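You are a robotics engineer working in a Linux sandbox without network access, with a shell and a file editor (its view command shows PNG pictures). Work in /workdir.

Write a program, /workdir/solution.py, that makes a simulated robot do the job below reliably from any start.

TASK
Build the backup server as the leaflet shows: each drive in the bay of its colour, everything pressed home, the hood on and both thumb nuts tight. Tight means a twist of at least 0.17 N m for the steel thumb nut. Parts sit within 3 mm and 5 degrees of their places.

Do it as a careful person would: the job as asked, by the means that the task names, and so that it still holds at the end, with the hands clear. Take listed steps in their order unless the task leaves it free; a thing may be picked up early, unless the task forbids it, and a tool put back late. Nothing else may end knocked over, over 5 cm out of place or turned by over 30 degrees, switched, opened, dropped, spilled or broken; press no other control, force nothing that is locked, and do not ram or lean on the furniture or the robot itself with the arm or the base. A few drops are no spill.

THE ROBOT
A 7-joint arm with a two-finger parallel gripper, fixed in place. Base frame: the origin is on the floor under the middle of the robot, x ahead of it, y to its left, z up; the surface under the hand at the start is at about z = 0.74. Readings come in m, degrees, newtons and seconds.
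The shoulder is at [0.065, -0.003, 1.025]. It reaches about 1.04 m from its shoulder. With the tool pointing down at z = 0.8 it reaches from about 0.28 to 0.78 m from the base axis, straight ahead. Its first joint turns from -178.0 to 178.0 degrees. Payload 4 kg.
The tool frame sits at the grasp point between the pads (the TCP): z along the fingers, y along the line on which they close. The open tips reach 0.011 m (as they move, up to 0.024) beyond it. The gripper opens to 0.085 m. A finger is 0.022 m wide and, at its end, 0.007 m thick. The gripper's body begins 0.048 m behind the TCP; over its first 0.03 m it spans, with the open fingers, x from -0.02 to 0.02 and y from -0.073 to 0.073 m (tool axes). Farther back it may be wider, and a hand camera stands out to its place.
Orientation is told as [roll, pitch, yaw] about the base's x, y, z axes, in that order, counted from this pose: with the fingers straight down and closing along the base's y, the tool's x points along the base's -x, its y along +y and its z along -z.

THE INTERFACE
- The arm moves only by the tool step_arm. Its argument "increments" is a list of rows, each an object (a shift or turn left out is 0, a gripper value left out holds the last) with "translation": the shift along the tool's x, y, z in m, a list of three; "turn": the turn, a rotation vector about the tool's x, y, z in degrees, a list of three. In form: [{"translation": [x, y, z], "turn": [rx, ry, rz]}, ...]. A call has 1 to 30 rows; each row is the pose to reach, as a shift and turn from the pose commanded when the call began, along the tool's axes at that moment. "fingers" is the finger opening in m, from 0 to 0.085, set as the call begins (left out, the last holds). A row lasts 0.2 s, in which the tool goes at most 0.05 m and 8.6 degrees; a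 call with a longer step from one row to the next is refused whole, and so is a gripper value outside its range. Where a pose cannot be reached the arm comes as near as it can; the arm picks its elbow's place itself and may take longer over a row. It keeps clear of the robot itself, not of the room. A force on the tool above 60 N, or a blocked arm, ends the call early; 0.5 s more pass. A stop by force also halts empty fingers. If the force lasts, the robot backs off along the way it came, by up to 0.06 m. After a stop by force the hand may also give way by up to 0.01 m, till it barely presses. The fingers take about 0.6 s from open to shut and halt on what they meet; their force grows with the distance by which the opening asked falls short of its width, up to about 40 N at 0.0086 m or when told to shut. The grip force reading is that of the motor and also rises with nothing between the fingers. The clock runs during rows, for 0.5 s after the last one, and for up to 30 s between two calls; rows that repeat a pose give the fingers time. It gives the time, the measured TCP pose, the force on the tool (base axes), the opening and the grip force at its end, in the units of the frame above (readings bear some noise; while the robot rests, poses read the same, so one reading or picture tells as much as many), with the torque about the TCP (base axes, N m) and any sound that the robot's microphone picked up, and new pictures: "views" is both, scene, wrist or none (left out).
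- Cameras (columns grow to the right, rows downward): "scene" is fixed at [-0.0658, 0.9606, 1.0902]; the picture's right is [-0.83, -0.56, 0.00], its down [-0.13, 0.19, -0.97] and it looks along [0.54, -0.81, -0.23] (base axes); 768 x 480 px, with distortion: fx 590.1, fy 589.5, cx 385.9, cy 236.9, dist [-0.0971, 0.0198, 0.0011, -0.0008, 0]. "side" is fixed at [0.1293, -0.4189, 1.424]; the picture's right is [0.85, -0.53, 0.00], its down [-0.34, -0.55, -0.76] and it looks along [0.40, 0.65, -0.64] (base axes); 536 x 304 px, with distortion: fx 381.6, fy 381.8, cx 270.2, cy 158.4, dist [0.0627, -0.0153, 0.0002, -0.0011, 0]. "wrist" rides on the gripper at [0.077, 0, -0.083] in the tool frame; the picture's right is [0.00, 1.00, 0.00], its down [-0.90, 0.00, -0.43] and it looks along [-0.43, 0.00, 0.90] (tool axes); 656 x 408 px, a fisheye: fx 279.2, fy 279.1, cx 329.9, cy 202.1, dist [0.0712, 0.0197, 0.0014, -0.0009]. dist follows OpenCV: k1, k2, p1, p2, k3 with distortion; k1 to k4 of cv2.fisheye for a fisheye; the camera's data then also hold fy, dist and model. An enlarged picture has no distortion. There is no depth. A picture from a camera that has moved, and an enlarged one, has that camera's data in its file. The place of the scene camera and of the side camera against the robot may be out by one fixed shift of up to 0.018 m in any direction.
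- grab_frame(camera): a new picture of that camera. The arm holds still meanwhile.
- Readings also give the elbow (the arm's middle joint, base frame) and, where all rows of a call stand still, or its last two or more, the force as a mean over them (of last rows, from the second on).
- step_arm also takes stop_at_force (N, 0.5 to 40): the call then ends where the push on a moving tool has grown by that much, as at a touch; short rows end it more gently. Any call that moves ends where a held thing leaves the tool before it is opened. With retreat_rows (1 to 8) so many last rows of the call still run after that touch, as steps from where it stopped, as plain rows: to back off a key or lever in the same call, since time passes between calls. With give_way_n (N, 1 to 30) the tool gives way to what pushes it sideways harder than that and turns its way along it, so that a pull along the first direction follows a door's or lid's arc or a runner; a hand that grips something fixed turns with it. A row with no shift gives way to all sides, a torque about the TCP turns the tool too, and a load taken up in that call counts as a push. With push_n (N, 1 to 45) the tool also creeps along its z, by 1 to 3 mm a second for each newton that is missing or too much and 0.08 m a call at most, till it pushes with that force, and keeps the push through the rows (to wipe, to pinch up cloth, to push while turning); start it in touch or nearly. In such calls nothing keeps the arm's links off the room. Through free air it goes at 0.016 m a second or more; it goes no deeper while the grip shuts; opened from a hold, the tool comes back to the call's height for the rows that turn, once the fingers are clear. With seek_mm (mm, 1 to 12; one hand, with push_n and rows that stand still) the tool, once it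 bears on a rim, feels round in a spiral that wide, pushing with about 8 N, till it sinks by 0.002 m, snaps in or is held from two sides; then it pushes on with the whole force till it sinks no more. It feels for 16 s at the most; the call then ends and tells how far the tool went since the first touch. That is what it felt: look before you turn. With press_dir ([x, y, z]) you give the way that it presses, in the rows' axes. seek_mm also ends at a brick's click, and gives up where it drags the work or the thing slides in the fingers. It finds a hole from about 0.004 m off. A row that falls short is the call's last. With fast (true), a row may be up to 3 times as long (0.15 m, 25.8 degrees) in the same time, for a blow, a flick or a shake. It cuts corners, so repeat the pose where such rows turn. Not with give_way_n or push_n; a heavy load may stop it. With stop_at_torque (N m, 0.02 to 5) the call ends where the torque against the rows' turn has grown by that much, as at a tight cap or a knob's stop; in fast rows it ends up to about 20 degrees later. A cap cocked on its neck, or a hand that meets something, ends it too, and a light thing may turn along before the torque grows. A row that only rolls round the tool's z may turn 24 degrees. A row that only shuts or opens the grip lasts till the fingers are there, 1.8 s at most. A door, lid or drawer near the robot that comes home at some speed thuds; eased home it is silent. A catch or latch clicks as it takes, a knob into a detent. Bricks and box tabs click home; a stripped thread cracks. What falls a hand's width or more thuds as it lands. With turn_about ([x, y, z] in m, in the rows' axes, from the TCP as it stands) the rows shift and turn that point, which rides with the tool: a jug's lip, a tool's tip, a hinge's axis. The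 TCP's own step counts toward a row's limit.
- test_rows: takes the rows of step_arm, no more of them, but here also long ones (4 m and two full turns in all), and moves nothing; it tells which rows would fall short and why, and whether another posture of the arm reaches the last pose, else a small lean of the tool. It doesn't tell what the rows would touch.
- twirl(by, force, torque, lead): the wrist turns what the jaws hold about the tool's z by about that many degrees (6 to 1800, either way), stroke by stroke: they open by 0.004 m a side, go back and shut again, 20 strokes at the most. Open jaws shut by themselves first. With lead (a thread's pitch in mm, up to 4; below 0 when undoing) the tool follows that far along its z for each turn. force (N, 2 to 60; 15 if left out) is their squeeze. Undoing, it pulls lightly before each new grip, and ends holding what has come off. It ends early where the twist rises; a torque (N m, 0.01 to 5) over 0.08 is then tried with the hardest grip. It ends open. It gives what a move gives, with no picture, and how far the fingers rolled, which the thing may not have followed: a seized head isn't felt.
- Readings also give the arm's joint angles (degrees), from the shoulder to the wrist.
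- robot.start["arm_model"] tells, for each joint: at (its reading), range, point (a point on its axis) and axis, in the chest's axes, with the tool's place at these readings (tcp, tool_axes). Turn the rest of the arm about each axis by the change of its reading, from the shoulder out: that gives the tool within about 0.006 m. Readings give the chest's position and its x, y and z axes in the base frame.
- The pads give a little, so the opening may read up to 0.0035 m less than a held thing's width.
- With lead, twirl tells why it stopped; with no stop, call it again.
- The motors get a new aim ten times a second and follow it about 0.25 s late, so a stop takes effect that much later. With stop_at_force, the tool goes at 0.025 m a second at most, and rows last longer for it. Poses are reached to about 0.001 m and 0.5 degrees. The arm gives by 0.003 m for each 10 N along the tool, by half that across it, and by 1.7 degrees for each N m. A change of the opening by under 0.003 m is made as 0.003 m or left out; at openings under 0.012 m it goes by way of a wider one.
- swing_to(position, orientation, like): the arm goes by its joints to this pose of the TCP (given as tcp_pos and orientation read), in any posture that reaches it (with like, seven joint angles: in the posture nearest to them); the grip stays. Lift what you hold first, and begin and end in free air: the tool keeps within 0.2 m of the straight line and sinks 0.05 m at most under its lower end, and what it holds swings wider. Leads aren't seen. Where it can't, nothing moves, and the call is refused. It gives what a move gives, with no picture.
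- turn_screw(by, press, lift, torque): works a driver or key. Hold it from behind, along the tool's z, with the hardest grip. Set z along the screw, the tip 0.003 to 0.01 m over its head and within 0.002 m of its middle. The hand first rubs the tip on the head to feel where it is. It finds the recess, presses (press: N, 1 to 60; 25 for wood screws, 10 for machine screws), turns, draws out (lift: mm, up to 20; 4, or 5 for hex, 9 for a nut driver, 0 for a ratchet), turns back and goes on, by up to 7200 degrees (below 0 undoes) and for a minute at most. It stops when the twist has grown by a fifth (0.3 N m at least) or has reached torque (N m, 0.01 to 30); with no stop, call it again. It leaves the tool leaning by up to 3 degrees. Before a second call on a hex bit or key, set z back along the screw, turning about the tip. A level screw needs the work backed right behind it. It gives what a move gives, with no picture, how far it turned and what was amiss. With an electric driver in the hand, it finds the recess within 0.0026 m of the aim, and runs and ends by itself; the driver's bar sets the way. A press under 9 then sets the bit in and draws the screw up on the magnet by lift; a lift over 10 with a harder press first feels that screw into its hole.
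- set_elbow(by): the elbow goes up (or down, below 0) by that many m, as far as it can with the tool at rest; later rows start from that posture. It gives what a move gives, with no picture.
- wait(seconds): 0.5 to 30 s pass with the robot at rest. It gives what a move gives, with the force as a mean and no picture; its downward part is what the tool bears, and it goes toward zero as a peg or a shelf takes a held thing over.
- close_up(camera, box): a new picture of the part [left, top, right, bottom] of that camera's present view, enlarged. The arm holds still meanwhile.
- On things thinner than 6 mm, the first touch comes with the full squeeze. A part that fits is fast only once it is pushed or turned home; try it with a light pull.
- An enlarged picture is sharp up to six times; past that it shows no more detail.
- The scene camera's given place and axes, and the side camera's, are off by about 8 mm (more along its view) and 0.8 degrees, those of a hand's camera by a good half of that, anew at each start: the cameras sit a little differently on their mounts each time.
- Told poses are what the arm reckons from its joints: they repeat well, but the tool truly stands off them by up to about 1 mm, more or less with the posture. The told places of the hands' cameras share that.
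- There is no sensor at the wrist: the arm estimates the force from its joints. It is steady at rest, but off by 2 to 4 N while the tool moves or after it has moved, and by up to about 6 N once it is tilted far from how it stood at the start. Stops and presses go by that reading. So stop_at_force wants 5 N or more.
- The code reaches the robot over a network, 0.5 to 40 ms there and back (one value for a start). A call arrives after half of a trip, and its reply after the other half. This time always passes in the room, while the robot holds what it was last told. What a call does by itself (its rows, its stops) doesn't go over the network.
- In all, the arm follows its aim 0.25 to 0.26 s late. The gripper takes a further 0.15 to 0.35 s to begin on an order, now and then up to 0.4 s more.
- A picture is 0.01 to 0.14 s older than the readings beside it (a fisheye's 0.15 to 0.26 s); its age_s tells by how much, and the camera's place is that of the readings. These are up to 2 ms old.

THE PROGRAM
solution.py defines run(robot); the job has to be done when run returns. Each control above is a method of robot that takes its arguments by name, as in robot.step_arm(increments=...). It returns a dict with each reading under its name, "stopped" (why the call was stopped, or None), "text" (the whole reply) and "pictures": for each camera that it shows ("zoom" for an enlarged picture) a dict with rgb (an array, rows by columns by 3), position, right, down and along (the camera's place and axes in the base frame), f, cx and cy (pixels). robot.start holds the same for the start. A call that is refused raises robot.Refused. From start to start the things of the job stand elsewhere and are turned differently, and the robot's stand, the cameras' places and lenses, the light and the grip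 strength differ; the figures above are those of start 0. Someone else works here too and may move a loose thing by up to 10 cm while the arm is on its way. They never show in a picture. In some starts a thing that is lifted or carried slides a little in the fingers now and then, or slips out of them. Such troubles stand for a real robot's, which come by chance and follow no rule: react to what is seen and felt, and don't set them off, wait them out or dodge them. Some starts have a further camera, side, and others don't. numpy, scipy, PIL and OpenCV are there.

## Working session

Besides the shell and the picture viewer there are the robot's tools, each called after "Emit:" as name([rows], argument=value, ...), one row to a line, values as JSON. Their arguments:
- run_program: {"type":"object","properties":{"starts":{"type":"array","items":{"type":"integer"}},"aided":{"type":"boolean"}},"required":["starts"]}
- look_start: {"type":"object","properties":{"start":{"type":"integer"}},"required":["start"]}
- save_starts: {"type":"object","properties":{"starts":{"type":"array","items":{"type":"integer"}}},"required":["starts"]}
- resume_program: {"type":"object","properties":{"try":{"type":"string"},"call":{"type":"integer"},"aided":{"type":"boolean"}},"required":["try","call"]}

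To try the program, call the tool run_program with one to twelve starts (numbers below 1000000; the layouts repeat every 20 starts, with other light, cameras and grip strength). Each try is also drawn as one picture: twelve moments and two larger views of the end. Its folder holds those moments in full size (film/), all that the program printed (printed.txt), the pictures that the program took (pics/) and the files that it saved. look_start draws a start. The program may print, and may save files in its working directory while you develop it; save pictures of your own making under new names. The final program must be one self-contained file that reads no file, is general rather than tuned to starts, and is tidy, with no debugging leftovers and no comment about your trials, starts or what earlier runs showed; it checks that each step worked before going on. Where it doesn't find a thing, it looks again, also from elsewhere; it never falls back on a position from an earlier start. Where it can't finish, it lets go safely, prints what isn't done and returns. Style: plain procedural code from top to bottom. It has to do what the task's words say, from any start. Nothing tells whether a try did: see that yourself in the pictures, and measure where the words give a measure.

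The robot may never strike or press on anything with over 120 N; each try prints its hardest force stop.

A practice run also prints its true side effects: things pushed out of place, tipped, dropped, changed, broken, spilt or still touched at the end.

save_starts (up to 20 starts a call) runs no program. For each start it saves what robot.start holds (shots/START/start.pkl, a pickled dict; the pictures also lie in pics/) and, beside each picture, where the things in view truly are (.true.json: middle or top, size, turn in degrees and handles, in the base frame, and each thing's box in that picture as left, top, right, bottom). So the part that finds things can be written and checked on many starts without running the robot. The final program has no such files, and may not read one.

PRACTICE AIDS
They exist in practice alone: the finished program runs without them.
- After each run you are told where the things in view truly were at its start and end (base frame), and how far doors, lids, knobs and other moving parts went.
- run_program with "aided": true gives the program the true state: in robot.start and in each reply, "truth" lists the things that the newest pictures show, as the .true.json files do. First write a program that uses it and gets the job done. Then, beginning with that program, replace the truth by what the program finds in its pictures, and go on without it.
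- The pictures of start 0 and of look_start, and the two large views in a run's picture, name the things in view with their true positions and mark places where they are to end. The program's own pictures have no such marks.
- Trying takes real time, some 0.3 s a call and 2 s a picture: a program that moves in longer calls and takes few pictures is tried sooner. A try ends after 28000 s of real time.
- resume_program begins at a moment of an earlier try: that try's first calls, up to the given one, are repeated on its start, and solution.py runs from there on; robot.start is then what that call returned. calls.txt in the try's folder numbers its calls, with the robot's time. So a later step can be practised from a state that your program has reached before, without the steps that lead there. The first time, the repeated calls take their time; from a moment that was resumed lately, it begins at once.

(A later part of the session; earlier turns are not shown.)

```bash
cd /workdir && cat src/c_look.py src/d_fit.py
```

```text
# ---------------------------------------------------------------- taking pictures

def camera_of(picture):
    return pose(picture['position'], np.column_stack([picture['right'], picture['down'], picture['along']]))


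def snapshot(target, radius):
    """An enlarged hand-camera picture of the ball round the target, from where the arm stands."""
    lens = world['lens']
    ray = carry(inverse(world['tool'] @ world['mount']), target)
    off_axis = np.radians(angle(ray, UP))
    bent = off_axis * (1 + np.dot(lens['dist'], off_axis ** np.array([2, 4, 6, 8])))
    middle = unit(ray[:2]) * bent * lens['f'] + [lens['cx'], lens['cy']]
    height, width = lens['rgb'].shape[:2]
    half = int(np.clip(1.03 * lens['f'] * np.arctan(radius / np.linalg.norm(ray)), 55, height / 2 - 2))
    x, y = np.clip(middle, half, [width - half - 1, height - half - 1]).astype(int).tolist()
    picture = world['robot'].close_up(camera='wrist', box=[x - half, y - half, x + half, y + half])['pictures']['zoom']
    return {'told': camera_of(picture), 'f': picture['f'], 'middle': np.array([picture['cx'], picture['cy']]),
            'rgb': picture['rgb'], 'tool': world['tool'], 'opening': world['reading']['grip_width']}


def viewpoints(target, radius, slant, distance, yaw):
    """Tool poses from which the camera sees the target, the most suitable first."""
    mount = world['mount']
    level = turn([0, np.degrees(np.arctan2(-mount[0, 2], mount[2, 2])), 0])
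    now = tilt_and_yaw(world['tool'][:3, :3] @ TOOL_DOWN)[1]
    spare = 38 - np.degrees(np.arctan(radius / distance))
    steps = (0, -0.2, 0.2, -0.45, 0.45, -0.8, 0.8)
    options = []
    for dx, dy, farther, spin, aside in itertools.product(steps, steps, (1, 1.2, 1.5), range(-150, 181, 30), (0, 12, 22)):
        if aside == 0 or aside < spare:
            cost = 4 * np.hypot(dx, dy) + 3 * farther + abs(spin) / (200 if yaw is None else 40) - aside / 60
            options.append((cost, dx, dy, farther, spin, aside))
    for _, dx, dy, farther, spin, aside in sorted(options):
        back = unit(np.array([slant[0] + dx, slant[1] + dy, 1]))
        axes = tool_axes((now if yaw is None else yaw) + spin, unit(np.cross(UP, back)) * angle(UP, back))
        axes = axes @ level @ turn([0, -aside, 0])
        yield pose(target + back * distance * farther - axes @ mount[:3, 3], axes)


def look(target, radius, slant=(0, 0), distance=0.24, yaw=None):
    """Goes to where the camera sees the target from about that side and returns a list with the view."""
    if abs(world['reading']['joint angles'][2]) > 50:
        go_home()
    fixed = obstacles() + airspace()
    places = (tool for tool in viewpoints(np.asarray(target, float), radius, slant, distance, yaw)
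              if joints_for(tool) is not None and clearance(moving_boxes(tool), fixed) > 0.025)
    for attempt, tool in zip(range(6), places):
        if attempt == 2:
            go_home()
        if travel(tool, fingers=0.085 if lowest_point(moving_boxes(world['tool'])) > OVER_ALL else world['opening']) is None:
            return [snapshot(target, radius)]
    return []


def wake_up(robot):
    """Reads the arm's model, lifts the hand and brings the elbow up."""
    world['snapped'] = False
    start = take_reading(robot.start)
    arm = start['arm_model']
    points = np.array(arm['point'] + [arm['tcp']]) + start['chest position']
    shoulder = np.append(points[0, :2], points[1, 2])
    links = [np.linalg.norm(a - b) for a, b in ((points[3], shoulder), (points[5], points[3]), (points[7], points[5]))]
    world.update(robot=robot, shoulder=shoulder, links=links, reach=links[0] + links[1] - 0.018, opening=0.085,
                 lens=start['pictures']['wrist'], mount_error=np.zeros(6), base=None, board=None, stands=[], surveys=0,
                 mount=inverse(world['tool']) @ camera_of(start['pictures']['wrist']),
                 parts={name: dict(kind=kind, colour=colour, pose=None, checked=np.zeros(3), refused=[], looks=0, presses=0,
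                                   handled=False, fast=False, home=False) for name, kind, colour in STEPS})
    go_home()


# ---------------------------------------------------------------- fitting edge models to pictures

def eye_of(view):
    return nudged(view['told'], world['mount_error'])


def project(view, points, eye=None):
    local = carry(inverse(eye_of(view) if eye is None else eye), points)
    return view['f'] * local[..., :2] / np.maximum(local[..., 2:], 0.01) + view['middle']


def cached(view, key, make):
    if key not in view:
        view[key] = make()
    return view[key]


def tone(view):
    """The picture on a square-root scale, in units of its own grain."""
    image = cv2.GaussianBlur(np.sqrt(view['rgb'].astype(np.float32) + 4), (0, 0), 0.9)
    return image / (np.median(np.linalg.norm(image[:, 2:] - image[:, :-2], axis=2)) + 0.04)


def open_sight(view):
    """1 where the hand does not cover the picture."""
    def make():
        size = len(view['rgb'])
        pixels = (np.stack(np.meshgrid(np.arange(82), np.arange(82)), -1).reshape(-1, 2) + 0.5) * size / 82
        eye = eye_of(view)
        rays = carry(eye, 0.3 * np.column_stack([(pixels - view['middle']) / view['f'], np.ones(len(pixels))]))
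        free = ~hidden(eye[:3, 3], rays, hand_boxes(view['tool'], view['opening'])[:7])
        return cv2.resize(free.reshape(82, 82).astype(np.float32), (size, size))
    return cached(view, 'sight', make)


def outline(corners, normals, piece=12):
    """Edge pieces round a polygon (mm): ends and the normals of the two faces that meet there."""
    edges = []
    for a, b, normal in zip(corners, np.roll(corners, -1, axis=0), normals):
        edges += edge_pieces(a, b, *normal, piece)
    return edges


def edge_pieces(a, b, first, second, piece=12):
    length = np.linalg.norm(np.subtract(b, a))
    trim = min(0.12, 1.5 / length)
    cuts = np.linspace(trim, 1 - trim, int(length / piece) + 2)
    points = (np.asarray(a) + np.outer(cuts, np.subtract(b, a))) * MM
    return [(p, q, first, second) for p, q in zip(points, points[1:])]


def rim_edges(x, y, length, width, top, piece=20):
    corners = np.array([(x + i * length / 2, y + j * width / 2, top) for i, j in ((-1, -1), (1, -1), (1, 1), (-1, 1))])
    return outline(corners, [(UP, UP)] * 4, piece)


def box_edges(middle, size):
    edges = []
    for axis, i, j in itertools.product(range(3), (-1, 1), (-1, 1)):
        along, first, second = np.roll(np.eye(3), -axis, axis=0) * [[1], [i], [j]]
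        centre = middle + (first + second) * size / 2
        edges += edge_pieces(centre - along * size / 2, centre + along * size / 2, first, second)
    return edges


def base_edges():
    edges = rim_edges(*SLOTS['heat sink'][:2], 28.4, 28.4, FLOOR)
    for x, y, length, width, top, wall in SLOTS.values():
        edges += rim_edges(x, y, length, width, top) + rim_edges(x, y, length - 2 * wall, width - 2 * wall, top)
    return np.array(edges)


def shallow(edges):
    """Which edges are so blunt that they show only where they form the outline."""
    return np.abs(angle(edges[:, 2], edges[:, 3]) - 20) < 15


def in_sight(view, frame, edges, cover):
    """Which edge pieces face the camera and are not covered."""
    eye = eye_of(view)[:3, 3]
    middles = carry(frame, edges[:, :2].mean(1))
    sides = np.einsum('nij,nj->ni', edges[:, 2:] @ frame[:3, :3].T, unit(eye - middles))
    facing = np.where(shallow(edges), sides.prod(1) < 0, sides.max(1) > 0.05)
    cover = list(cover) + hand_boxes(view['tool'], view['opening'])[:7]
    ends = carry(frame, edges[:, :2])
    pixels = project(view, ends)
    inside = ((pixels > 3) & (pixels < len(view['rgb']) - 4)).all((1, 2))
    long = np.linalg.norm(pixels[:, 1] - pixels[:, 0], axis=1) > 2
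    return facing & inside & long & ~hidden(eye, ends[:, 0], cover) & ~hidden(eye, ends[:, 1], cover)


def normals_of(pixels):
    along = unit(pixels[:, 1] - pixels[:, 0])
    return np.column_stack([-along[:, 1], along[:, 0]])


def find_edges(view, pixels, reach):
    """For each edge piece, the nearby point where the picture steps most across it, and its weight."""
    normals = normals_of(pixels)
    offsets = np.arange(-reach - 1.5, reach + 1.51, 0.5)
    spots = pixels[:, :1] + (pixels[:, 1:] - pixels[:, :1]) * np.linspace(0, 1, 12)[:, None]
    grid = spots[:, :, None] + normals[:, None, None] * offsets[:, None]
    samples = cv2.remap(cached(view, 'tone', lambda: tone(view)), grid.reshape(-1, len(offsets), 2).astype(np.float32), None,
                        cv2.INTER_LINEAR, borderMode=cv2.BORDER_REPLICATE)
    profile = samples.reshape(len(pixels), 12, len(offsets), 3).mean(1)
    step = np.linalg.norm(profile[:, 4:] - profile[:, :-4], axis=2)
    before, here, after, offsets = step[:, :-2], step[:, 1:-1], step[:, 2:], offsets[3:-3]
    merit = np.sqrt(here) * (here >= before) * (here > after) * np.exp(-(offsets / reach) ** 2)
    best = np.arange(len(pixels)), merit.argmax(1)
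    shift = 0.25 * (before - after)[best] / np.minimum((before - 2 * here + after)[best], -1e-6)
    weight = (merit[best] > 0) * np.clip((here[best] - 0.7) / 2.5, 0, 1)
    return pixels.mean(1) + normals * (offsets[best[1]] + np.clip(shift, -1, 1))[:, None], weight


def edge_marks(view, frame, edges, cover, reach):
    """The visible edge pieces of a model with the points found for them, within reach (m)."""
    ends = edges[in_sight(view, frame, edges, cover), :2]
    scale = view['f'] / carry(inverse(view['told']), frame[:3, 3])[2]
    if len(ends) == 0:
        return ends, np.zeros((0, 2)), np.zeros(0), scale
    return (ends, *find_edges(view, project(view, carry(frame, ends)), max(reach * scale, 2)), scale)


def misses(view, frame, marks, eye=None):
    """How far (mm) the found points lie off the model's edges."""
    ends, found, _, scale = marks
    pixels = project(view, carry(frame, ends), eye)
    return np.sum((found - pixels[:, 0]) * normals_of(pixels), axis=1) / scale / MM


def fit_edges(views, edges, guess, leeway, cover=(), reaches=(MM, 0.7 * MM)):
    """Refines a pose; leeway is how far each of its six freedoms (m, degrees) may be expected to be off.

    Returns the pose and the share of its visible edges that the pictures confirm."""
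    change = np.zeros(6)
    for reach in reaches:
        marks = [edge_marks(view, nudged(guess, change * leeway), edges, cover, reach) for view in views]

        def residuals(trial):
            frame = nudged(guess, trial * leeway)
            errors = np.concatenate([misses(view, frame, mark) * mark[2] for view, mark in zip(views, marks)]) / 0.25
            return np.concatenate([np.sign(errors) * np.sqrt(np.log1p(errors ** 2)), trial])
        change = least_squares(residuals, change, method='lm', max_nfev=80).x
    frame = nudged(guess, change * leeway)
    confirmed = np.concatenate([(np.abs(misses(view, frame, mark)) < 0.5) * mark[2] for view, mark in zip(views, marks)])
    return frame, confirmed.sum() / max(len(confirmed), 8)


def ridges(image, grain):
    """Edges as doubled-angle vectors, of length near 1 on a sharp edge and 0 beside it or on soft shading."""
    dx, dy = (cv2.Sobel(image, cv2.CV_32F, *order, ksize=1) for order in ((1, 0), (0, 1)))
    xx, yy, xy = (dx * dx).sum(2), (dy * dy).sum(2), (dx * dy).sum(2)
    power = xx + yy + 1e-6
    sharp = cv2.morphologyEx(np.sqrt(power), cv2.MORPH_TOPHAT, np.ones((7, 7))) ** 2
    strength = sharp / (sharp + grain ** 2) / cv2.dilate(power, np.ones((3, 3)))
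    return np.dstack([(xx - yy) * strength, 2 * xy * strength])


def edge_field(view, blur):
    """The view's edges, spread over about `blur` pixels, as bytes: 128 stands for 0."""
    level = round(2 * np.log2(max(blur, 0.7)))

    def make():
        sharp = cached(view, 'ridges', lambda: (ridges(tone(view), 1.6) * open_sight(view)[..., None]).astype(np.float16))
        spread = 2 ** (level / 2)
        field = cv2.GaussianBlur(sharp.astype(np.float32), (0, 0), spread) * np.float32(1.3 * np.hypot(1, 0.8 * spread))
        return (128.5 + 127 * field / (1 + (field ** 2).sum(2, keepdims=True) ** 2 * 4) ** 0.25).astype(np.uint8)
    return cached(view, level, make)


def sample(image, pixels):
    pixels = np.ascontiguousarray(pixels, np.float32)
    return cv2.remap(image, pixels, None, cv2.INTER_LINEAR)


def edge_scores(view, frames, edges, blur):
    """For each of many poses, the summed agreement of the model's edges with the view, and their number."""
    local = (inverse(eye_of(view)) @ frames).astype(np.float32)
    vectors = np.stack([edges[:, :2].mean(1), unit(edges[:, 1] - edges[:, 0]), edges[:, 2], edges[:, 3]]).astype(np.float32)
    points, along, first, second = (np.moveaxis(local[:, :3, :3] @ vector.T, 1, 0) for vector in vectors)
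    points = points + local[:, :3, 3].T[:, :, None]
    flat = points[:2] / np.maximum(points[2], 0.01)
    u, v = along[:2] - flat * along[2]
    length = np.sqrt(u * u + v * v) + 1e-6
    first, second = (first * points).sum(0), (second * points).sum(0)
    facing = np.where(shallow(edges), first * second < 0, np.clip(-8 * np.minimum(first, second) / points[2], 0, 1))
    pixels = np.moveaxis(flat, 0, 2) * view['f'] + view['middle']
    field = (sample(edge_field(view, blur * view['f'] / np.median(local[:, 2, 3])), pixels) - np.float32(128)) / 127
    agreement = (field[..., 0] * (v * v - u * u) - field[..., 1] * 2 * u * v) / length
    seen = facing * sample(open_sight(view), pixels)
    return (agreement * seen).sum(1), (length * seen).sum(1)


def many_poses(changes):
    frames = np.tile(np.eye(4), (len(changes), 1, 1))
    frames[:, :3, :3], frames[:, :3, 3] = turn(changes[:, 3:]), changes[:, :3]
    return frames


def search(views, edges, guess, leeway, cover=(), blurs=(2 * MM, MM, 0.5 * MM), extra=None, count=500):
    """Draws poses round the guess, keeps the best and draws again, on ever sharper edges.

    `extra` scores the poses by something else as well. Returns the best pose and its score."""
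    chance = np.random.default_rng(0)
    clear = [edges[~hidden(eye_of(view)[:3, 3], carry(guess, edges[:, :2].mean(1)), cover)] for view in views]
    changes = chance.normal(size=(3 * count, 6))
    for blur in np.repeat(blurs, 3):
        frames = guess @ many_poses(changes * leeway)
        total, number = sum((np.array(edge_scores(view, frames, shown, blur)) for view, shown in zip(views, clear) if len(shown)),
                            np.zeros((2, len(frames))))
        scores = total / (number + 3) + (extra(frames) if extra else 0)
        order = np.argsort(0.004 * (changes ** 2).sum(1) - scores)[:count // 10]
        best, spread = changes[order], 0.6 * np.cov(changes[order].T) + 1e-5 * np.eye(6)
        drawn = best[(chance.random(count) ** 2 * len(best)).astype(int)] + chance.multivariate_normal(np.zeros(6), spread, count)
        changes = np.concatenate([best, drawn])
    return frames[order[0]], scores[order[0]]


def leeways(shift, lift, tilt, yaw):
    return np.array([shift * MM, shift * MM, lift * MM, tilt, tilt, yaw])


# ---------------------------------------------------------------- finding the base

def top_view(view, image, corner, shape, cell):
    """An image of the view laid out on the xy plane of the frame `corner`; rows follow its y."""
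    to_eye = inverse(eye_of(view)) @ corner
    lens = np.array([[view['f'], 0, view['middle'][0]], [0, view['f'], view['middle'][1]], [0, 0, 1]])
    homography = lens @ np.column_stack([to_eye[:3, 0] * cell, to_eye[:3, 1] * cell, to_eye[:3, 3]])
    return cv2.warpPerspective(image, homography, shape, flags=cv2.INTER_LINEAR | cv2.WARP_INVERSE_MAP)


def tint(rgb):
    """Colour without its brightness."""
    rgb = np.asarray(rgb, np.float32) + 8
    return rgb / rgb.sum(-1, keepdims=True)


def spot_base(view, around, span, yaws, cell):
    """The best match of the row of coloured bays near a pose, and its correlation."""
    pattern = np.zeros((int(0.25 / cell), int(0.16 / cell), 3), np.float32) + tint((25, 60, 40))
    for name, (x, y, length, width, _, _) in SLOTS.items():
        colour = world['parts'][name]['colour']
        corners = [(int((x + 80 + side * (length / 2 - 2)) * MM / cell), int((y + 125 + side * (width / 2 - 2)) * MM / cell))
                   for side in (-1, 1)]
        paint = PAINTS[colour] if 'drive' in name else PAINTS['white']
        cv2.rectangle(pattern, *corners, tint(paint).tolist(), max(int(5 * MM / cell), 2))
    pattern = cv2.GaussianBlur(pattern, (0, 0), 1.2)
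    image = cv2.GaussianBlur(tint(view['rgb']), (0, 0), 1.5) - np.float32(1 / 3)
    shape = (int((2 * span + 0.16) / cell), int((2 * span + 0.25) / cell))
    best = (around, -1)
    for yaw in yaws:
        frame = around @ pose(axes=turn(UP * yaw))
        laid_out = top_view(view, image, frame @ pose((-span - 0.08, -span - 0.125, 0.054)), shape, cell)
        _, score, _, (column, row) = cv2.minMaxLoc(cv2.matchTemplate(laid_out, pattern, cv2.TM_CCOEFF_NORMED))
        if score > best[1]:
            best = (frame @ pose((column * cell - span, row * cell - span, 0)), score)
    return best


def base_in_view(view, around, span):
    """The base's pose from one view, searched for near a guess, and how well its edges fit."""
    rough, _ = spot_base(view, around, span, np.arange(-6, 6.1, 1.5), 1.5 * MM)
    cover = loose_boxes(opaque=True)
    near, _ = search([view], base_edges(), rough, leeways(2.5, 8, 0.7, 1), cover)
    return fit_edges([view], base_edges(), near, leeways(2, 3, 0.7, 1), cover)


def calibrate(views, frames):
    """Solves for the camera's mount and the base's pose together; frames are the base's fits in each view."""
    edges, guess = base_edges(), levelled(frames[0])
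    marks = [edge_marks(view, frame, edges, (), MM) for view, frame in zip(views, frames)]
    leeway = np.concatenate([leeways(6, 8, 0.6, 0.6), leeways(20, 10, 0.15, 5), np.full(3 * len(views), 0.3 * MM)])

    def residuals(trial):
        change = trial * leeway
        errors = [misses(view, shifted(nudged(guess, change[6:12]), wobble), mark, nudged(view['told'], change[:6])) * mark[2]
                  for view, mark, wobble in zip(views, marks, change[12:].reshape(-1, 3))]
        errors = np.concatenate(errors) / 0.3
        return np.concatenate([np.sign(errors) * np.sqrt(2 * np.sqrt(1 + errors ** 2) - 2), 2 * trial])
    change = least_squares(residuals, np.zeros(len(leeway)), method='lm').x * leeway
    world['mount_error'], world['base'] = change[:6], nudged(guess, change[6:12])
    return np.abs(change[12:]).max()


def find_base():
    """Finds the base, from further places if need be, and calibrates the camera on it."""
    for x, y in ((0.57, 0.2), (0.55, -0.2), (0.45, 0.55), (0.4, -0.5), (0.7, 0.1)):
        for view in look((x, y, TABLE_Z + 0.04), 0.34, distance=0.45, yaw=180):
            rough, score = spot_base(view, pose((x, y, TABLE_Z + 0.008)), 0.27, range(0, 360, 6), 3 * MM)
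            if score > 0.55 and calibrate_on(rough):
                return True
    return False


def calibrate_on(rough):
    world['base'], world['board'] = rough, rough @ pose((-0.05, 0, 0))
    views, frames = [], []
    for slant, yaw in (((0.3, 0), 180), ((-0.3, 0), 180), ((0, 0.4), 280), ((0, 0), 250), ((0, -0.4), 110), ((-0.3, -0.1), 60)):
        for view in look(carry(rough, (0, 0, 0.045)), 0.12, slant, 0.28, yaw):
            frame, quality = base_in_view(view, rough, 0.03)
            if quality > 0.55:
                views.append(view)
                frames.append(frame)
    if len(views) >= 4 and calibrate(views, frames) < 2 * MM:
        world['board'] = levelled(world['base']) @ pose((-0.05, 0, 0))
        return True
    world.update(base=None, mount_error=np.zeros(6))
    return False


def follow_base(views, cover):
    """Brings the base's pose up to date, since it is loose on the board; returns the fit, or None if too little shows."""
    edges, leeway = base_edges(), leeways(2, 1, 0.05, 0.7)

    def shown(frame):
        return sum(in_sight(view, frame, edges, cover).sum() for view in views) >= 45
    for widely in (False, True) if shown(world['base']) else ():
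        guess = spot_base(views[0], world['base'], 0.12, range(-30, 31, 2), 1.5 * MM)[0] if widely else world['base']
        near, _ = search(views, edges, guess, leeway, cover, (1.5 * MM, 0.6 * MM), count=200)
        frame, share = fit_edges(views, edges, near, leeway, cover)
        if share > 0.6 and shown(frame):
            world['base'] = shifted(levelled(frame), UP * (world['board'][2, 3] - frame[2, 3]))
            for name, part in world['parts'].items():
                if part['home']:
                    part['pose'] = seat_of(name)
            return frame
    return None
```

```bash
cd /workdir && cat src/e_parts.py src/f_find.py
```

```text
# ---------------------------------------------------------------- finding the parts

def ring(radius, height, count=12):
    angles = np.arange(count) * 2 * np.pi / count
    return np.column_stack([radius * np.cos(angles), radius * np.sin(angles), np.full(count, height)])


def nut_edges():
    """A twelve-sided head with a hole, on a collar that the head covers from above."""
    sides = ring(1, 0) @ turn(UP * 15).T
    edges = []
    for radius, height, face, sag in ((12, 7.5, UP, 0), (12, -3.5, -UP, 0), (6.7, -7.5, -UP, 1.3)):
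        edges += outline(ring(radius, height), [(face, unit(side - sag * UP)) for side in sides])
    for height, face in ((7.5, UP), (-7.5, -UP)):
        edges += outline(ring(3.2, height, 8), [(face, face)] * 8)
    for corner, first, second in zip(ring(12, 0), np.roll(sides, 1, axis=0), sides):
        edges += edge_pieces(corner - 3.5 * UP, corner + 7.5 * UP, first, second, 5)
    return edges


def model_of(kind):
    """A part's edges, and spots on it that bear its colour."""
    size = np.array(KINDS[kind]['size'], float)
    blunt = KINDS[kind].get('blunt', 0)
    edges = box_edges(np.zeros(3), size - blunt)
    spots = np.array(box_edges(np.zeros(3), np.maximum(size - 4, 0.5)))[:, :2].mean(1)
    if kind == 'nut':
        edges, spots = nut_edges(), ring(7.5, 7.5) * MM
    elif kind == 'stick':
        plug = [edge for edge in box_edges(UP * -18, np.array([4.5, 12, 8])) if edge[2][2] + edge[3][2] < 1]
        edges = box_edges(UP * 6, size - UP * 12 - blunt)
        edges += [(a, b, unit(m - 0.3 * UP), unit(n - 0.3 * UP)) for a, b, m, n in plug]
        spots = np.array(box_edges(UP * 6, size - UP * 12 - 4))[:, :2].mean(1)
    elif kind == 'sink':
        fins = np.linspace(-19.4, 19.4, 9)
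        edges = [edge for edge in edges if edge[0][2] + edge[1][2] < 0.031 and abs(edge[0][1]) > 0.0199]
        for y, side in itertools.product(fins, (-1, 1)):
            edges += edge_pieces((-20, y + 0.6 * side, 16), (20, y + 0.6 * side, 16), UP, UP, 21)
            edges += edge_pieces((20 * side, y - 0.7, 16), (20 * side, y + 0.7, 16), UP, UP)
        spots = np.array([(x, y, 16) for x in (-18, 0, 18) for y in fins]) * MM
    elif kind == 'fan holder':
        edges = rim_edges(0, 0, 70, 30, 5, 12) + rim_edges(0, 0, 64, 24, 5, 12)
        spots = np.array(rim_edges(0, 0, 67, 27, 5, 8))[:, :2].mean(1)
    return np.array(edges), spots


def board_colour(views):
    grid = np.stack(np.meshgrid(np.linspace(-0.15, 0.15, 20), np.linspace(-0.4, 0.4, 50), [0]), -1).reshape(1, -1, 3)
    colours = []
    for view in views:
        pixels = project(view, carry(world['board'], grid))
        colours += list(sample(view['rgb'], pixels)[sample(open_sight(view), pixels) > 0.99])
    return np.median(colours, axis=0)


def likeness(view, colour):
    """From 0 to 255, how much each pixel is of that colour and of no other."""
    def shares(rgb, sight):
        ratio = np.log((rgb + 4) / (world['board_colour'] + 4))
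        shade = np.dstack([ratio[..., 0] - ratio[..., 1], ratio[..., 2] - ratio[..., 1], 0.25 * ratio.mean(2)]).astype(np.float32)
        gaps = np.array([((shade - np.float32([r, b, 0.25 * light])) ** 2).sum(2) for _, r, b, light in SHADES])
        weights = np.exp((gaps.min(0) - gaps) / 0.02)
        weights *= 255 * sight / weights.sum(0)
        return np.uint8([weights[[shade[0] == name for shade in SHADES]].sum(0) for name in names])

    def make():
        strips = np.array_split(cv2.GaussianBlur(view['rgb'].astype(np.float32), (0, 0), 0.8), 16)
        return np.concatenate(list(map(shares, strips, np.array_split(open_sight(view), 16))), axis=1)
    names = sorted({shade[0] for shade in SHADES} - {'board', 'other'})
    return cached(view, 'shares', make)[names.index(colour)]


def colour_scores(views, frames, spots, colour, cover):
    """For each of many poses, the share of the part's spots at which the views show its colour."""
    total, number = np.zeros((2, len(frames)))
    for view in views:
        shown = spots[~hidden(eye_of(view)[:3, 3], carry(frames[0], spots), cover)]
        if len(shown):
            pixels = project(view, shown @ frames[:, :3, :3].transpose(0, 2, 1) + frames[:, None, :3, 3])
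            total += sample(likeness(view, colour), pixels).sum(1) / 255
            number += sample(open_sight(view), pixels).sum(1)
    return total / (number + 0.2 * len(spots))


def showing(views, point):
    """The views that have the point in them."""
    return [view for view in views if sample(open_sight(view), project(view, point)[None, None])[0, 0] > 0.5]


def known_boxes(without=()):
    """What may cover a part from sight."""
    return base_boxes() + holder_boxes() + loose_boxes(without, opaque=True)


def on_board(point, border=0.0):
    return (np.abs(carry(inverse(world['board']), point)[..., :2]) < np.multiply(BOARD_SIZE[:2], MM / 2) + border).all(-1)


def ground_under(point):
    """Height of the table, the board or the server at that place."""
    on_server = (np.abs(carry(inverse(world['base']), point)[..., :2]) < (0.074, 0.119)).all(-1)
    server = HOOD_TOP if world['parts']['hood']['home'] else FLOOR
    return world['board'][2, 3] + (server * on_server - BOARD_SIZE[2] * ~on_board(point)) * MM


def blobs(views, colour, height, width, without, count):
    """Places at that height over or near the board where the views agree on a patch of the colour.

    With no colour, on a patch that is unlike its surroundings. What known things cover does not count."""
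    cover = base_boxes() + leaflet_boxes() + loose_boxes(without, opaque=True) + holder_boxes() * (colour in (None, 'wood'))
    cell, shape = 0.002, (290, 560)
    corner = world['board'] @ pose((-0.29, -0.52, height))
    coarse = np.stack(np.meshgrid(np.arange(0.5, shape[0], 2), np.arange(0.5, shape[1], 2), [0]), -1).reshape(-1, 3) * cell
    total, number = np.zeros((2, shape[1], shape[0]), np.float32)
    for view in views:
        eye = eye_of(view)[:3, 3]
        covered = np.concatenate([hidden(eye, eye + 1.6 * (carry(corner, rows) - eye), cover)
                                  for rows in np.array_split(coarse, 20)])
        free = cv2.erode(cv2.resize(1 - covered.reshape(shape[1] // 2, -1).astype(np.float32), shape), np.ones((3, 3)))
        free *= top_view(view, open_sight(view), corner, shape, cell)
        if colour:
            patch = top_view(view, cv2.blur(likeness(view, colour) / np.float32(255), (3, 3)), corner, shape, cell)
        else:
            laid_out = top_view(view, np.log(cv2.blur(view['rgb'].astype(np.float32), (3, 3)) + 8), corner, shape, cell)
            contrasts = [np.abs(laid_out - np.roll(laid_out, int(side * width / cell), axis)).max(2)
                         for side in (-1.2, 1.2) for axis in (0, 1)]
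            patch = np.clip(np.min(contrasts, axis=0) / 0.25, 0, 1)
        total += np.sqrt(np.maximum(patch, 0)) * free
        number += free
    evidence = cv2.GaussianBlur((total / (number + 0.5)) ** 3, (0, 0), width / cell / 3)
    evidence = evidence - cv2.GaussianBlur(evidence, (0, 0), width / cell / 1.5)
    border = -0.025 if colour == 'wood' else 0.03 * world['surveys']
    evidence *= cv2.resize(on_board(carry(corner, coarse), border).reshape(shape[1] // 2, -1).astype(np.float32), shape)
    rows, columns = np.nonzero((evidence == cv2.dilate(evidence, np.ones((9, 9)))) & (evidence > 0.1 * evidence.max()))
    best = np.argsort(-evidence[rows, columns])[:count]
    return [carry(corner, (columns[k] * cell, rows[k] * cell, 0)) for k in best]


def symmetries(kind, unmarked=False):
    """The turns that leave a part as it is, or as it would be if it were unmarked."""
    if kind == 'nut':
        return turn(np.outer(np.arange(0, 360, 30), UP))
    reversible = kind in ('fan', 'filter') or unmarked and 'bare' in KINDS[kind]
    return turn([(0, 0, 0), (0, 0, 180), (180, 0, 0), (0, 180, 0)][:4 if reversible else 2])


def nearest_twin(kind, frame, other, unmarked=False):
    """Of the poses that are as good as `frame`, the one that is turned least from the other."""
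    twins = frame[:3, :3] @ symmetries(kind, unmarked)
    return pose(frame[:3, 3], twins[np.argmax((twins * other[:3, :3]).sum((1, 2)))])


def best_distinct(kind, frames, scores, count):
    chosen, left = [], frames[np.argsort(-scores)[:8000]]
    while len(left) and len(chosen) < count:
        chosen.append(left[0])
        alike = np.einsum('sij,nij->ns', left[0][:3, :3] @ symmetries(kind, True), left[:, :3, :3]).max(1) > 2.85
        left = left[~alike | (np.linalg.norm(left[:, :3, 3] - left[0][:3, 3], axis=1) > 4 * MM)]
    return np.array(chosen)


def guesses(kind, place, span, upright):
    """Poses to try near a place: standing on the ground, or else lying and leaning in any way."""
    chance = np.random.default_rng(1)
    count = 6000 if upright else 50000
    frames = np.tile(np.eye(4), (count, 1, 1))
    axes = turn(np.outer(chance.uniform(0, 360, count), UP))
    lift = np.zeros(count)
    if not upright:
        faces = turn([(0, 0, 0), (90, 0, 0), (-90, 0, 0), (0, 90, 0), (0, -90, 0), (180, 0, 0)])
        leaning = chance.random(count) < 0.6
        leans = chance.normal(size=(count, 3)) * np.outer(leaning, [1, 1, 0]) * (45 if kind == 'nut' else 25)
        axes = turn(leans) @ axes @ faces[chance.integers(0, 6, count)]
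        lift = leaning * chance.exponential(0.0015 if kind == 'nut' else 0.01, count)
    frames[:, :3, :3] = axes
    frames[:, :3, 3] = place + chance.normal(size=(count, 3)) * span
    rests = np.max([np.abs(axes[:, 2]) @ half - axes[:, 2] @ box[:3, 3] for box, half in part_boxes(kind, np.eye(4))], axis=0)
    if kind == 'nut':
        rests = np.max(-axes[:, 2] @ np.concatenate([ring(12, 7.5), ring(12, -3.5), ring(6.7, -7.5)]).T, axis=1) * MM
    frames[:, 2, 3] = ground_under(frames[:, :3, 3]) + rests + lift + chance.normal(size=count) * MM
    return frames


def match(views, kind, colour, frames, leeway, cover, count=2, blurs=(2 * MM, MM)):
    """The poses that the search reaches from the best few of these frames, with their scores, the best first."""
    edges, spots = model_of(kind)
    chance = np.random.default_rng(2)

    def coloured(trial):
        return 0.4 * colour_scores(views, trial, spots, colour, cover) if colour else 0

    def rate(trial, blur):
        scores = []
        for some in np.array_split(trial, len(trial) // 2000 + 1):
            total, number = sum(np.array(edge_scores(view, some, edges, blur)) for view in views)
            scores.append(coloured(some) + total / np.sqrt((number + 3) * (number.mean() + 3)))
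        return np.concatenate(scores)
    if len(frames) > count:
        frames = best_distinct(kind, frames, rate(frames, blurs[0]), len(frames) // 150)
        for stride, blur in zip((1, 0.8, 0.6, 0.4), np.repeat(blurs[:2], 2)):
            steps = many_poses(np.vstack([np.zeros(6), chance.normal(size=(29, 6))]) * leeway * stride)
            trial = frames[:, None] @ steps
            scores = rate(trial.reshape(-1, 4, 4), blur).reshape(len(frames), -1)
            frames = trial[np.arange(len(frames)), scores.argmax(1)]
        frames = best_distinct(kind, frames, scores.max(1), count)
    return sorted((search(views, edges, start, leeway, cover, blurs, coloured, 200) for start in frames), key=lambda fit: -fit[1])


def hunt(views, kind, colour, without):
    """Where a part may stand upright in views of the whole board: poses with their scores, the best first."""
    size, cover = size_of(kind), known_boxes(without)
    found = []
    for place in blobs(views, colour, standing_height(kind) + size[2] / 2, max(size[:2]), without, 8):
        near = showing(views, place)
        if len(near) >= 2:
            frames = guesses(kind, place, 0.003 + max(size[:2]) / 8, True)
            found.append(match(near, kind, colour, frames, leeways(2, 1, 0.5, 4), cover)[0])
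    found.sort(key=lambda fit: -fit[1])
    return [fit for k, fit in enumerate(found) if all(apart(fit[0], other)[0] > 0.012 for other, _ in found[:k])]


def taken(name, frames):
    """Which of these poses belong to another part of the same kind."""
    kind = world['parts'][name]['kind']
    places = [part['pose'][:3, 3] for other, part in world['parts'].items()
              if other != name and part['kind'] == kind and part['pose'] is not None]
    return (np.linalg.norm(frames[:, None, :3, 3] - np.reshape(places, (-1, 3)), axis=2) < 0.018).any(1)


def can_rest(name, frame):
    """Whether a part can stay at that pose: in touch with something, and not sunk into anything."""
    kind = world['parts'][name]['kind']
    solids = part_boxes(kind, frame)
    hard = base_boxes()[:2] + leaflet_boxes() + holder_boxes() * (kind == 'nut')
    return (clearance(solids, obstacles([name])) < 5 * MM and lowest_point(solids) > TABLE_Z - 7 * MM
            and clearance(solids[:1], hard) > -6 * MM and (kind != 'hood' or frame[2, 2] > 0.85))


def closest_fit(views, name, frames, leeway, count=1, lying=False):
    """The best fit that close views give from these frames: its pose and, from 0 to 1, how sure it is."""
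    part, cover = world['parts'][name], known_boxes([name])
    kind, colour = part['kind'], part['colour']
    edges, spots = model_of(kind)
    if len(frames) > 1:
        frames = frames[~taken(name, frames)]
    guide = None if lying and colour == 'steel' else colour
    fits = []
    for frame, _ in match(views, kind, guide, frames, leeway, cover, count, (1.5 * MM, 0.8 * MM, 0.4 * MM)):
        frame, share = fit_edges(views, edges, frame, leeway, cover)
        painted = colour == 'steel' or colour_scores(views, frame[None], spots, colour, cover)[0] > 0.25
        fits.append((frame, painted * can_rest(name, frame) * (share + 1.5 * balance(views, frame, edges, cover)) / 2))
    return max(fits, key=lambda fit: fit[1])


def balance(views, frame, edges, cover):
    """How well a model's edges show, giving those along each of its three axes nearly the same say."""
    sums = np.zeros((3, 2))
    for view in views:
        shown = edges[in_sight(view, frame, edges, cover)]
        along = np.abs(shown[:, 1] - shown[:, 0]).argmax(1)
        for axis in set(along):
            sums[axis] += np.ravel(edge_scores(view, frame[None], shown[along == axis], 0.4 * MM))
    say = np.minimum(sums[:, 1], 4)
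    return say @ (sums[:, 0] / (sums[:, 1] + 1e-6)) / max(say.sum(), 6)


def right_way_up(views, name, frame):
    """The pose or its upside-down twin: the one nearer to the last known, unless a toppled part's marks say otherwise."""
    part = world['parts'][name]
    kind, size = part['kind'], size_of(part['kind'])
    frame = nearest_twin(kind, frame, world['base'] if part['pose'] is None else part['pose'], True)
    if 'bare' not in KINDS[kind] or abs(frame[2, 2]) > 0.8:
        return frame
    across, along = np.eye(3)[np.argsort(size[:2])] * size
    spots = np.array([across * side + along * t for side in (-0.5, 0.5) for t in np.linspace(-0.3, 0.3, 13)])
    spots += UP * KINDS[kind]['bare'] * MM
    twins = [frame, frame @ pose(axes=turn([180, 0, 0]))]
    cover = known_boxes([name]) + [(frame, size / 2)]
    plain = [colour_scores(views, twin[None], spots, part['colour'], cover)[0] for twin in twins]
    return twins[int(plain[1] > 1.5 * plain[0] + 0.1)]


def recognise(views, name, place):
    """The pose of a part that stands, leans or lies near a place, and how sure it is."""
    kind = world['parts'][name]['kind']
    span = 0.003 + max(size_of(kind)) / 12
    upright, sureness = closest_fit(views, name, guesses(kind, place, 2 * span, True), leeways(2, 1.2, 0.3, 5), 3)
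    fits = [(upright, sureness + (0.04 if kind == 'nut' else 0.1))]
    if kind == 'nut' or sureness < SURE:
        fits.append(closest_fit(views, name, upright[None], leeways(2.5, 2.5, 7, 6)))
    for wider in (1, 2.5):
        if max(fit[1] for fit in fits) < SURE:
            fits.append(closest_fit(views, name, guesses(kind, place, wider * span, False), leeways(2, 2, 7, 7), 5, lying=True))
    frame, sureness = max(fits, key=lambda fit: fit[1])
    sunk = ground_under(frame[:3, 3]) + standing_height(kind) - frame[2, 3]
    if frame is upright and abs(sunk) < 2.5 * MM:
        frame = shifted(levelled(frame), UP * sunk)
    return right_way_up(views, name, frame), sureness


# ---------------------------------------------------------------- keeping track of the parts

def remember(name, frame):
    """Stores a part's pose, and the holder that it stands in if it hasn't been handled yet."""
    part = world['parts'][name]
    kind = part['kind']
    part['pose'] = nearest_twin(kind, frame, world['base'] if part['pose'] is None else part['pose'])
    if 'holder' in KINDS[kind] and kind != 'fan' and not part['handled'] and angle(part['pose'][:3, 2], UP) < 5:
        note_stand(kind, levelled(part['pose']))


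def note_stand(kind, frame):
    world['stands'] = [stand for stand in world['stands'] if apart(stand[1], frame)[0] > 0.015] + [(kind, frame)]


def take_stock():
    """Surveys the board, from new sides each time, and finds the parts that stand on it. Returns the views."""
    world['surveys'] += 1
    views = []
    for k, y in enumerate(np.linspace(0.43, -0.43, 9 + world['surveys'] // 3 % 3)):
        slant = 0.1 + 0.17 * (-1) ** (k + world['surveys'] + 1), -0.3 * y
        views += look(carry(world['board'], (-0.075, y, 0)), 0.3, slant, 0.42, 180)
    world['board_colour'] = board_colour(views)
    loose = [name for kind in ('drive', 'stick', 'hood', 'memory', 'filter', 'sink', 'fan', 'nut')
             for name, part in world['parts'].items() if part['kind'] == kind and not part['home']]
    for name in loose:
        part = world['parts'][name]
        fits = [frame for frame, score in hunt(views, part['kind'], part['colour'], [name])
                if score > 0.6 and not taken(name, frame[None])[0]]
        if fits:
            remember(name, fits[0])
    if all(kind != 'fan' for kind, _ in world['stands']):
        fits = [frame for frame, score in hunt(views, 'fan holder', 'wood', ['fan'])
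                if score > 0.5 and on_board(frame[:3, 3], -0.02)]
        if fits:
            note_stand('fan', shifted(levelled(fits[0]), UP * (standing_height('fan') - standing_height('fan holder'))))
    return views


def look_round(name, frame, radius):
    """Two close views of a part, from new sides on which little is in the way."""
    part = world['parts'][name]
    points = carry(frame, model_of(part['kind'])[0][:, 0])
    slants = ring(0.36, 1, 8) @ turn(UP * 17 * part['looks']).T
    part['looks'] += 1
    merit = np.array([np.mean(~hidden(frame[:3, 3] + 0.26 * slant, points, known_boxes([name]))) for slant in slants])
    first = np.argmax(merit - 0.1 * slants[:, 0])
    second = np.argmax(merit + np.linalg.norm(slants - slants[first], axis=1))
    return [view for k in (first, second) for view in look(frame[:3, 3], radius, slants[k, :2], 0.25)]


def inspect(name, frame):
    """Looks closely at a place; returns the part's pose there, or None. A doubtful fit has to come again from other sides."""
    kind, before = world['parts'][name]['kind'], None
    for _ in range(3):
        views = look_round(name, frame, 0.04 + max(size_of(kind)) / 2)
        frame, sureness = recognise(views, name, frame[:3, 3]) if len(views) == 2 else (frame, 0)
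        if sureness < DOUBTFUL:
            return None
        gap, twist = apart(nearest_twin(kind, frame, before, True), before) if before is not None else (np.inf, np.inf)
        if sureness > SURE or gap < 3 * MM and twist < 8:
            return frame
        before = frame
    return None


def survey_for(name):
    """Places where a new survey shows the part standing, or a patch like it."""
    part = world['parts'][name]
    part['pose'] = None
    views = take_stock()
    size, colour = size_of(part['kind']), None if part['colour'] == 'steel' else part['colour']
    patches = blobs(views, colour, min(size) / 2, np.median(size), [name], 4)
    return [part['pose']] + [pose(place) for place in patches]


def locate(name):
    """Finds a part in close views: where it was last seen, else wherever new surveys show something like it."""
    part = world['parts'][name]
    last = part['pose']
    for attempt in range(4):
        for lead in survey_for(name) + [last] if attempt else [last]:
            frame = None if lead is None else inspect(name, lead)
            if frame is not None:
                remember(name, frame)
                return True
    part['pose'] = None
    return False
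```

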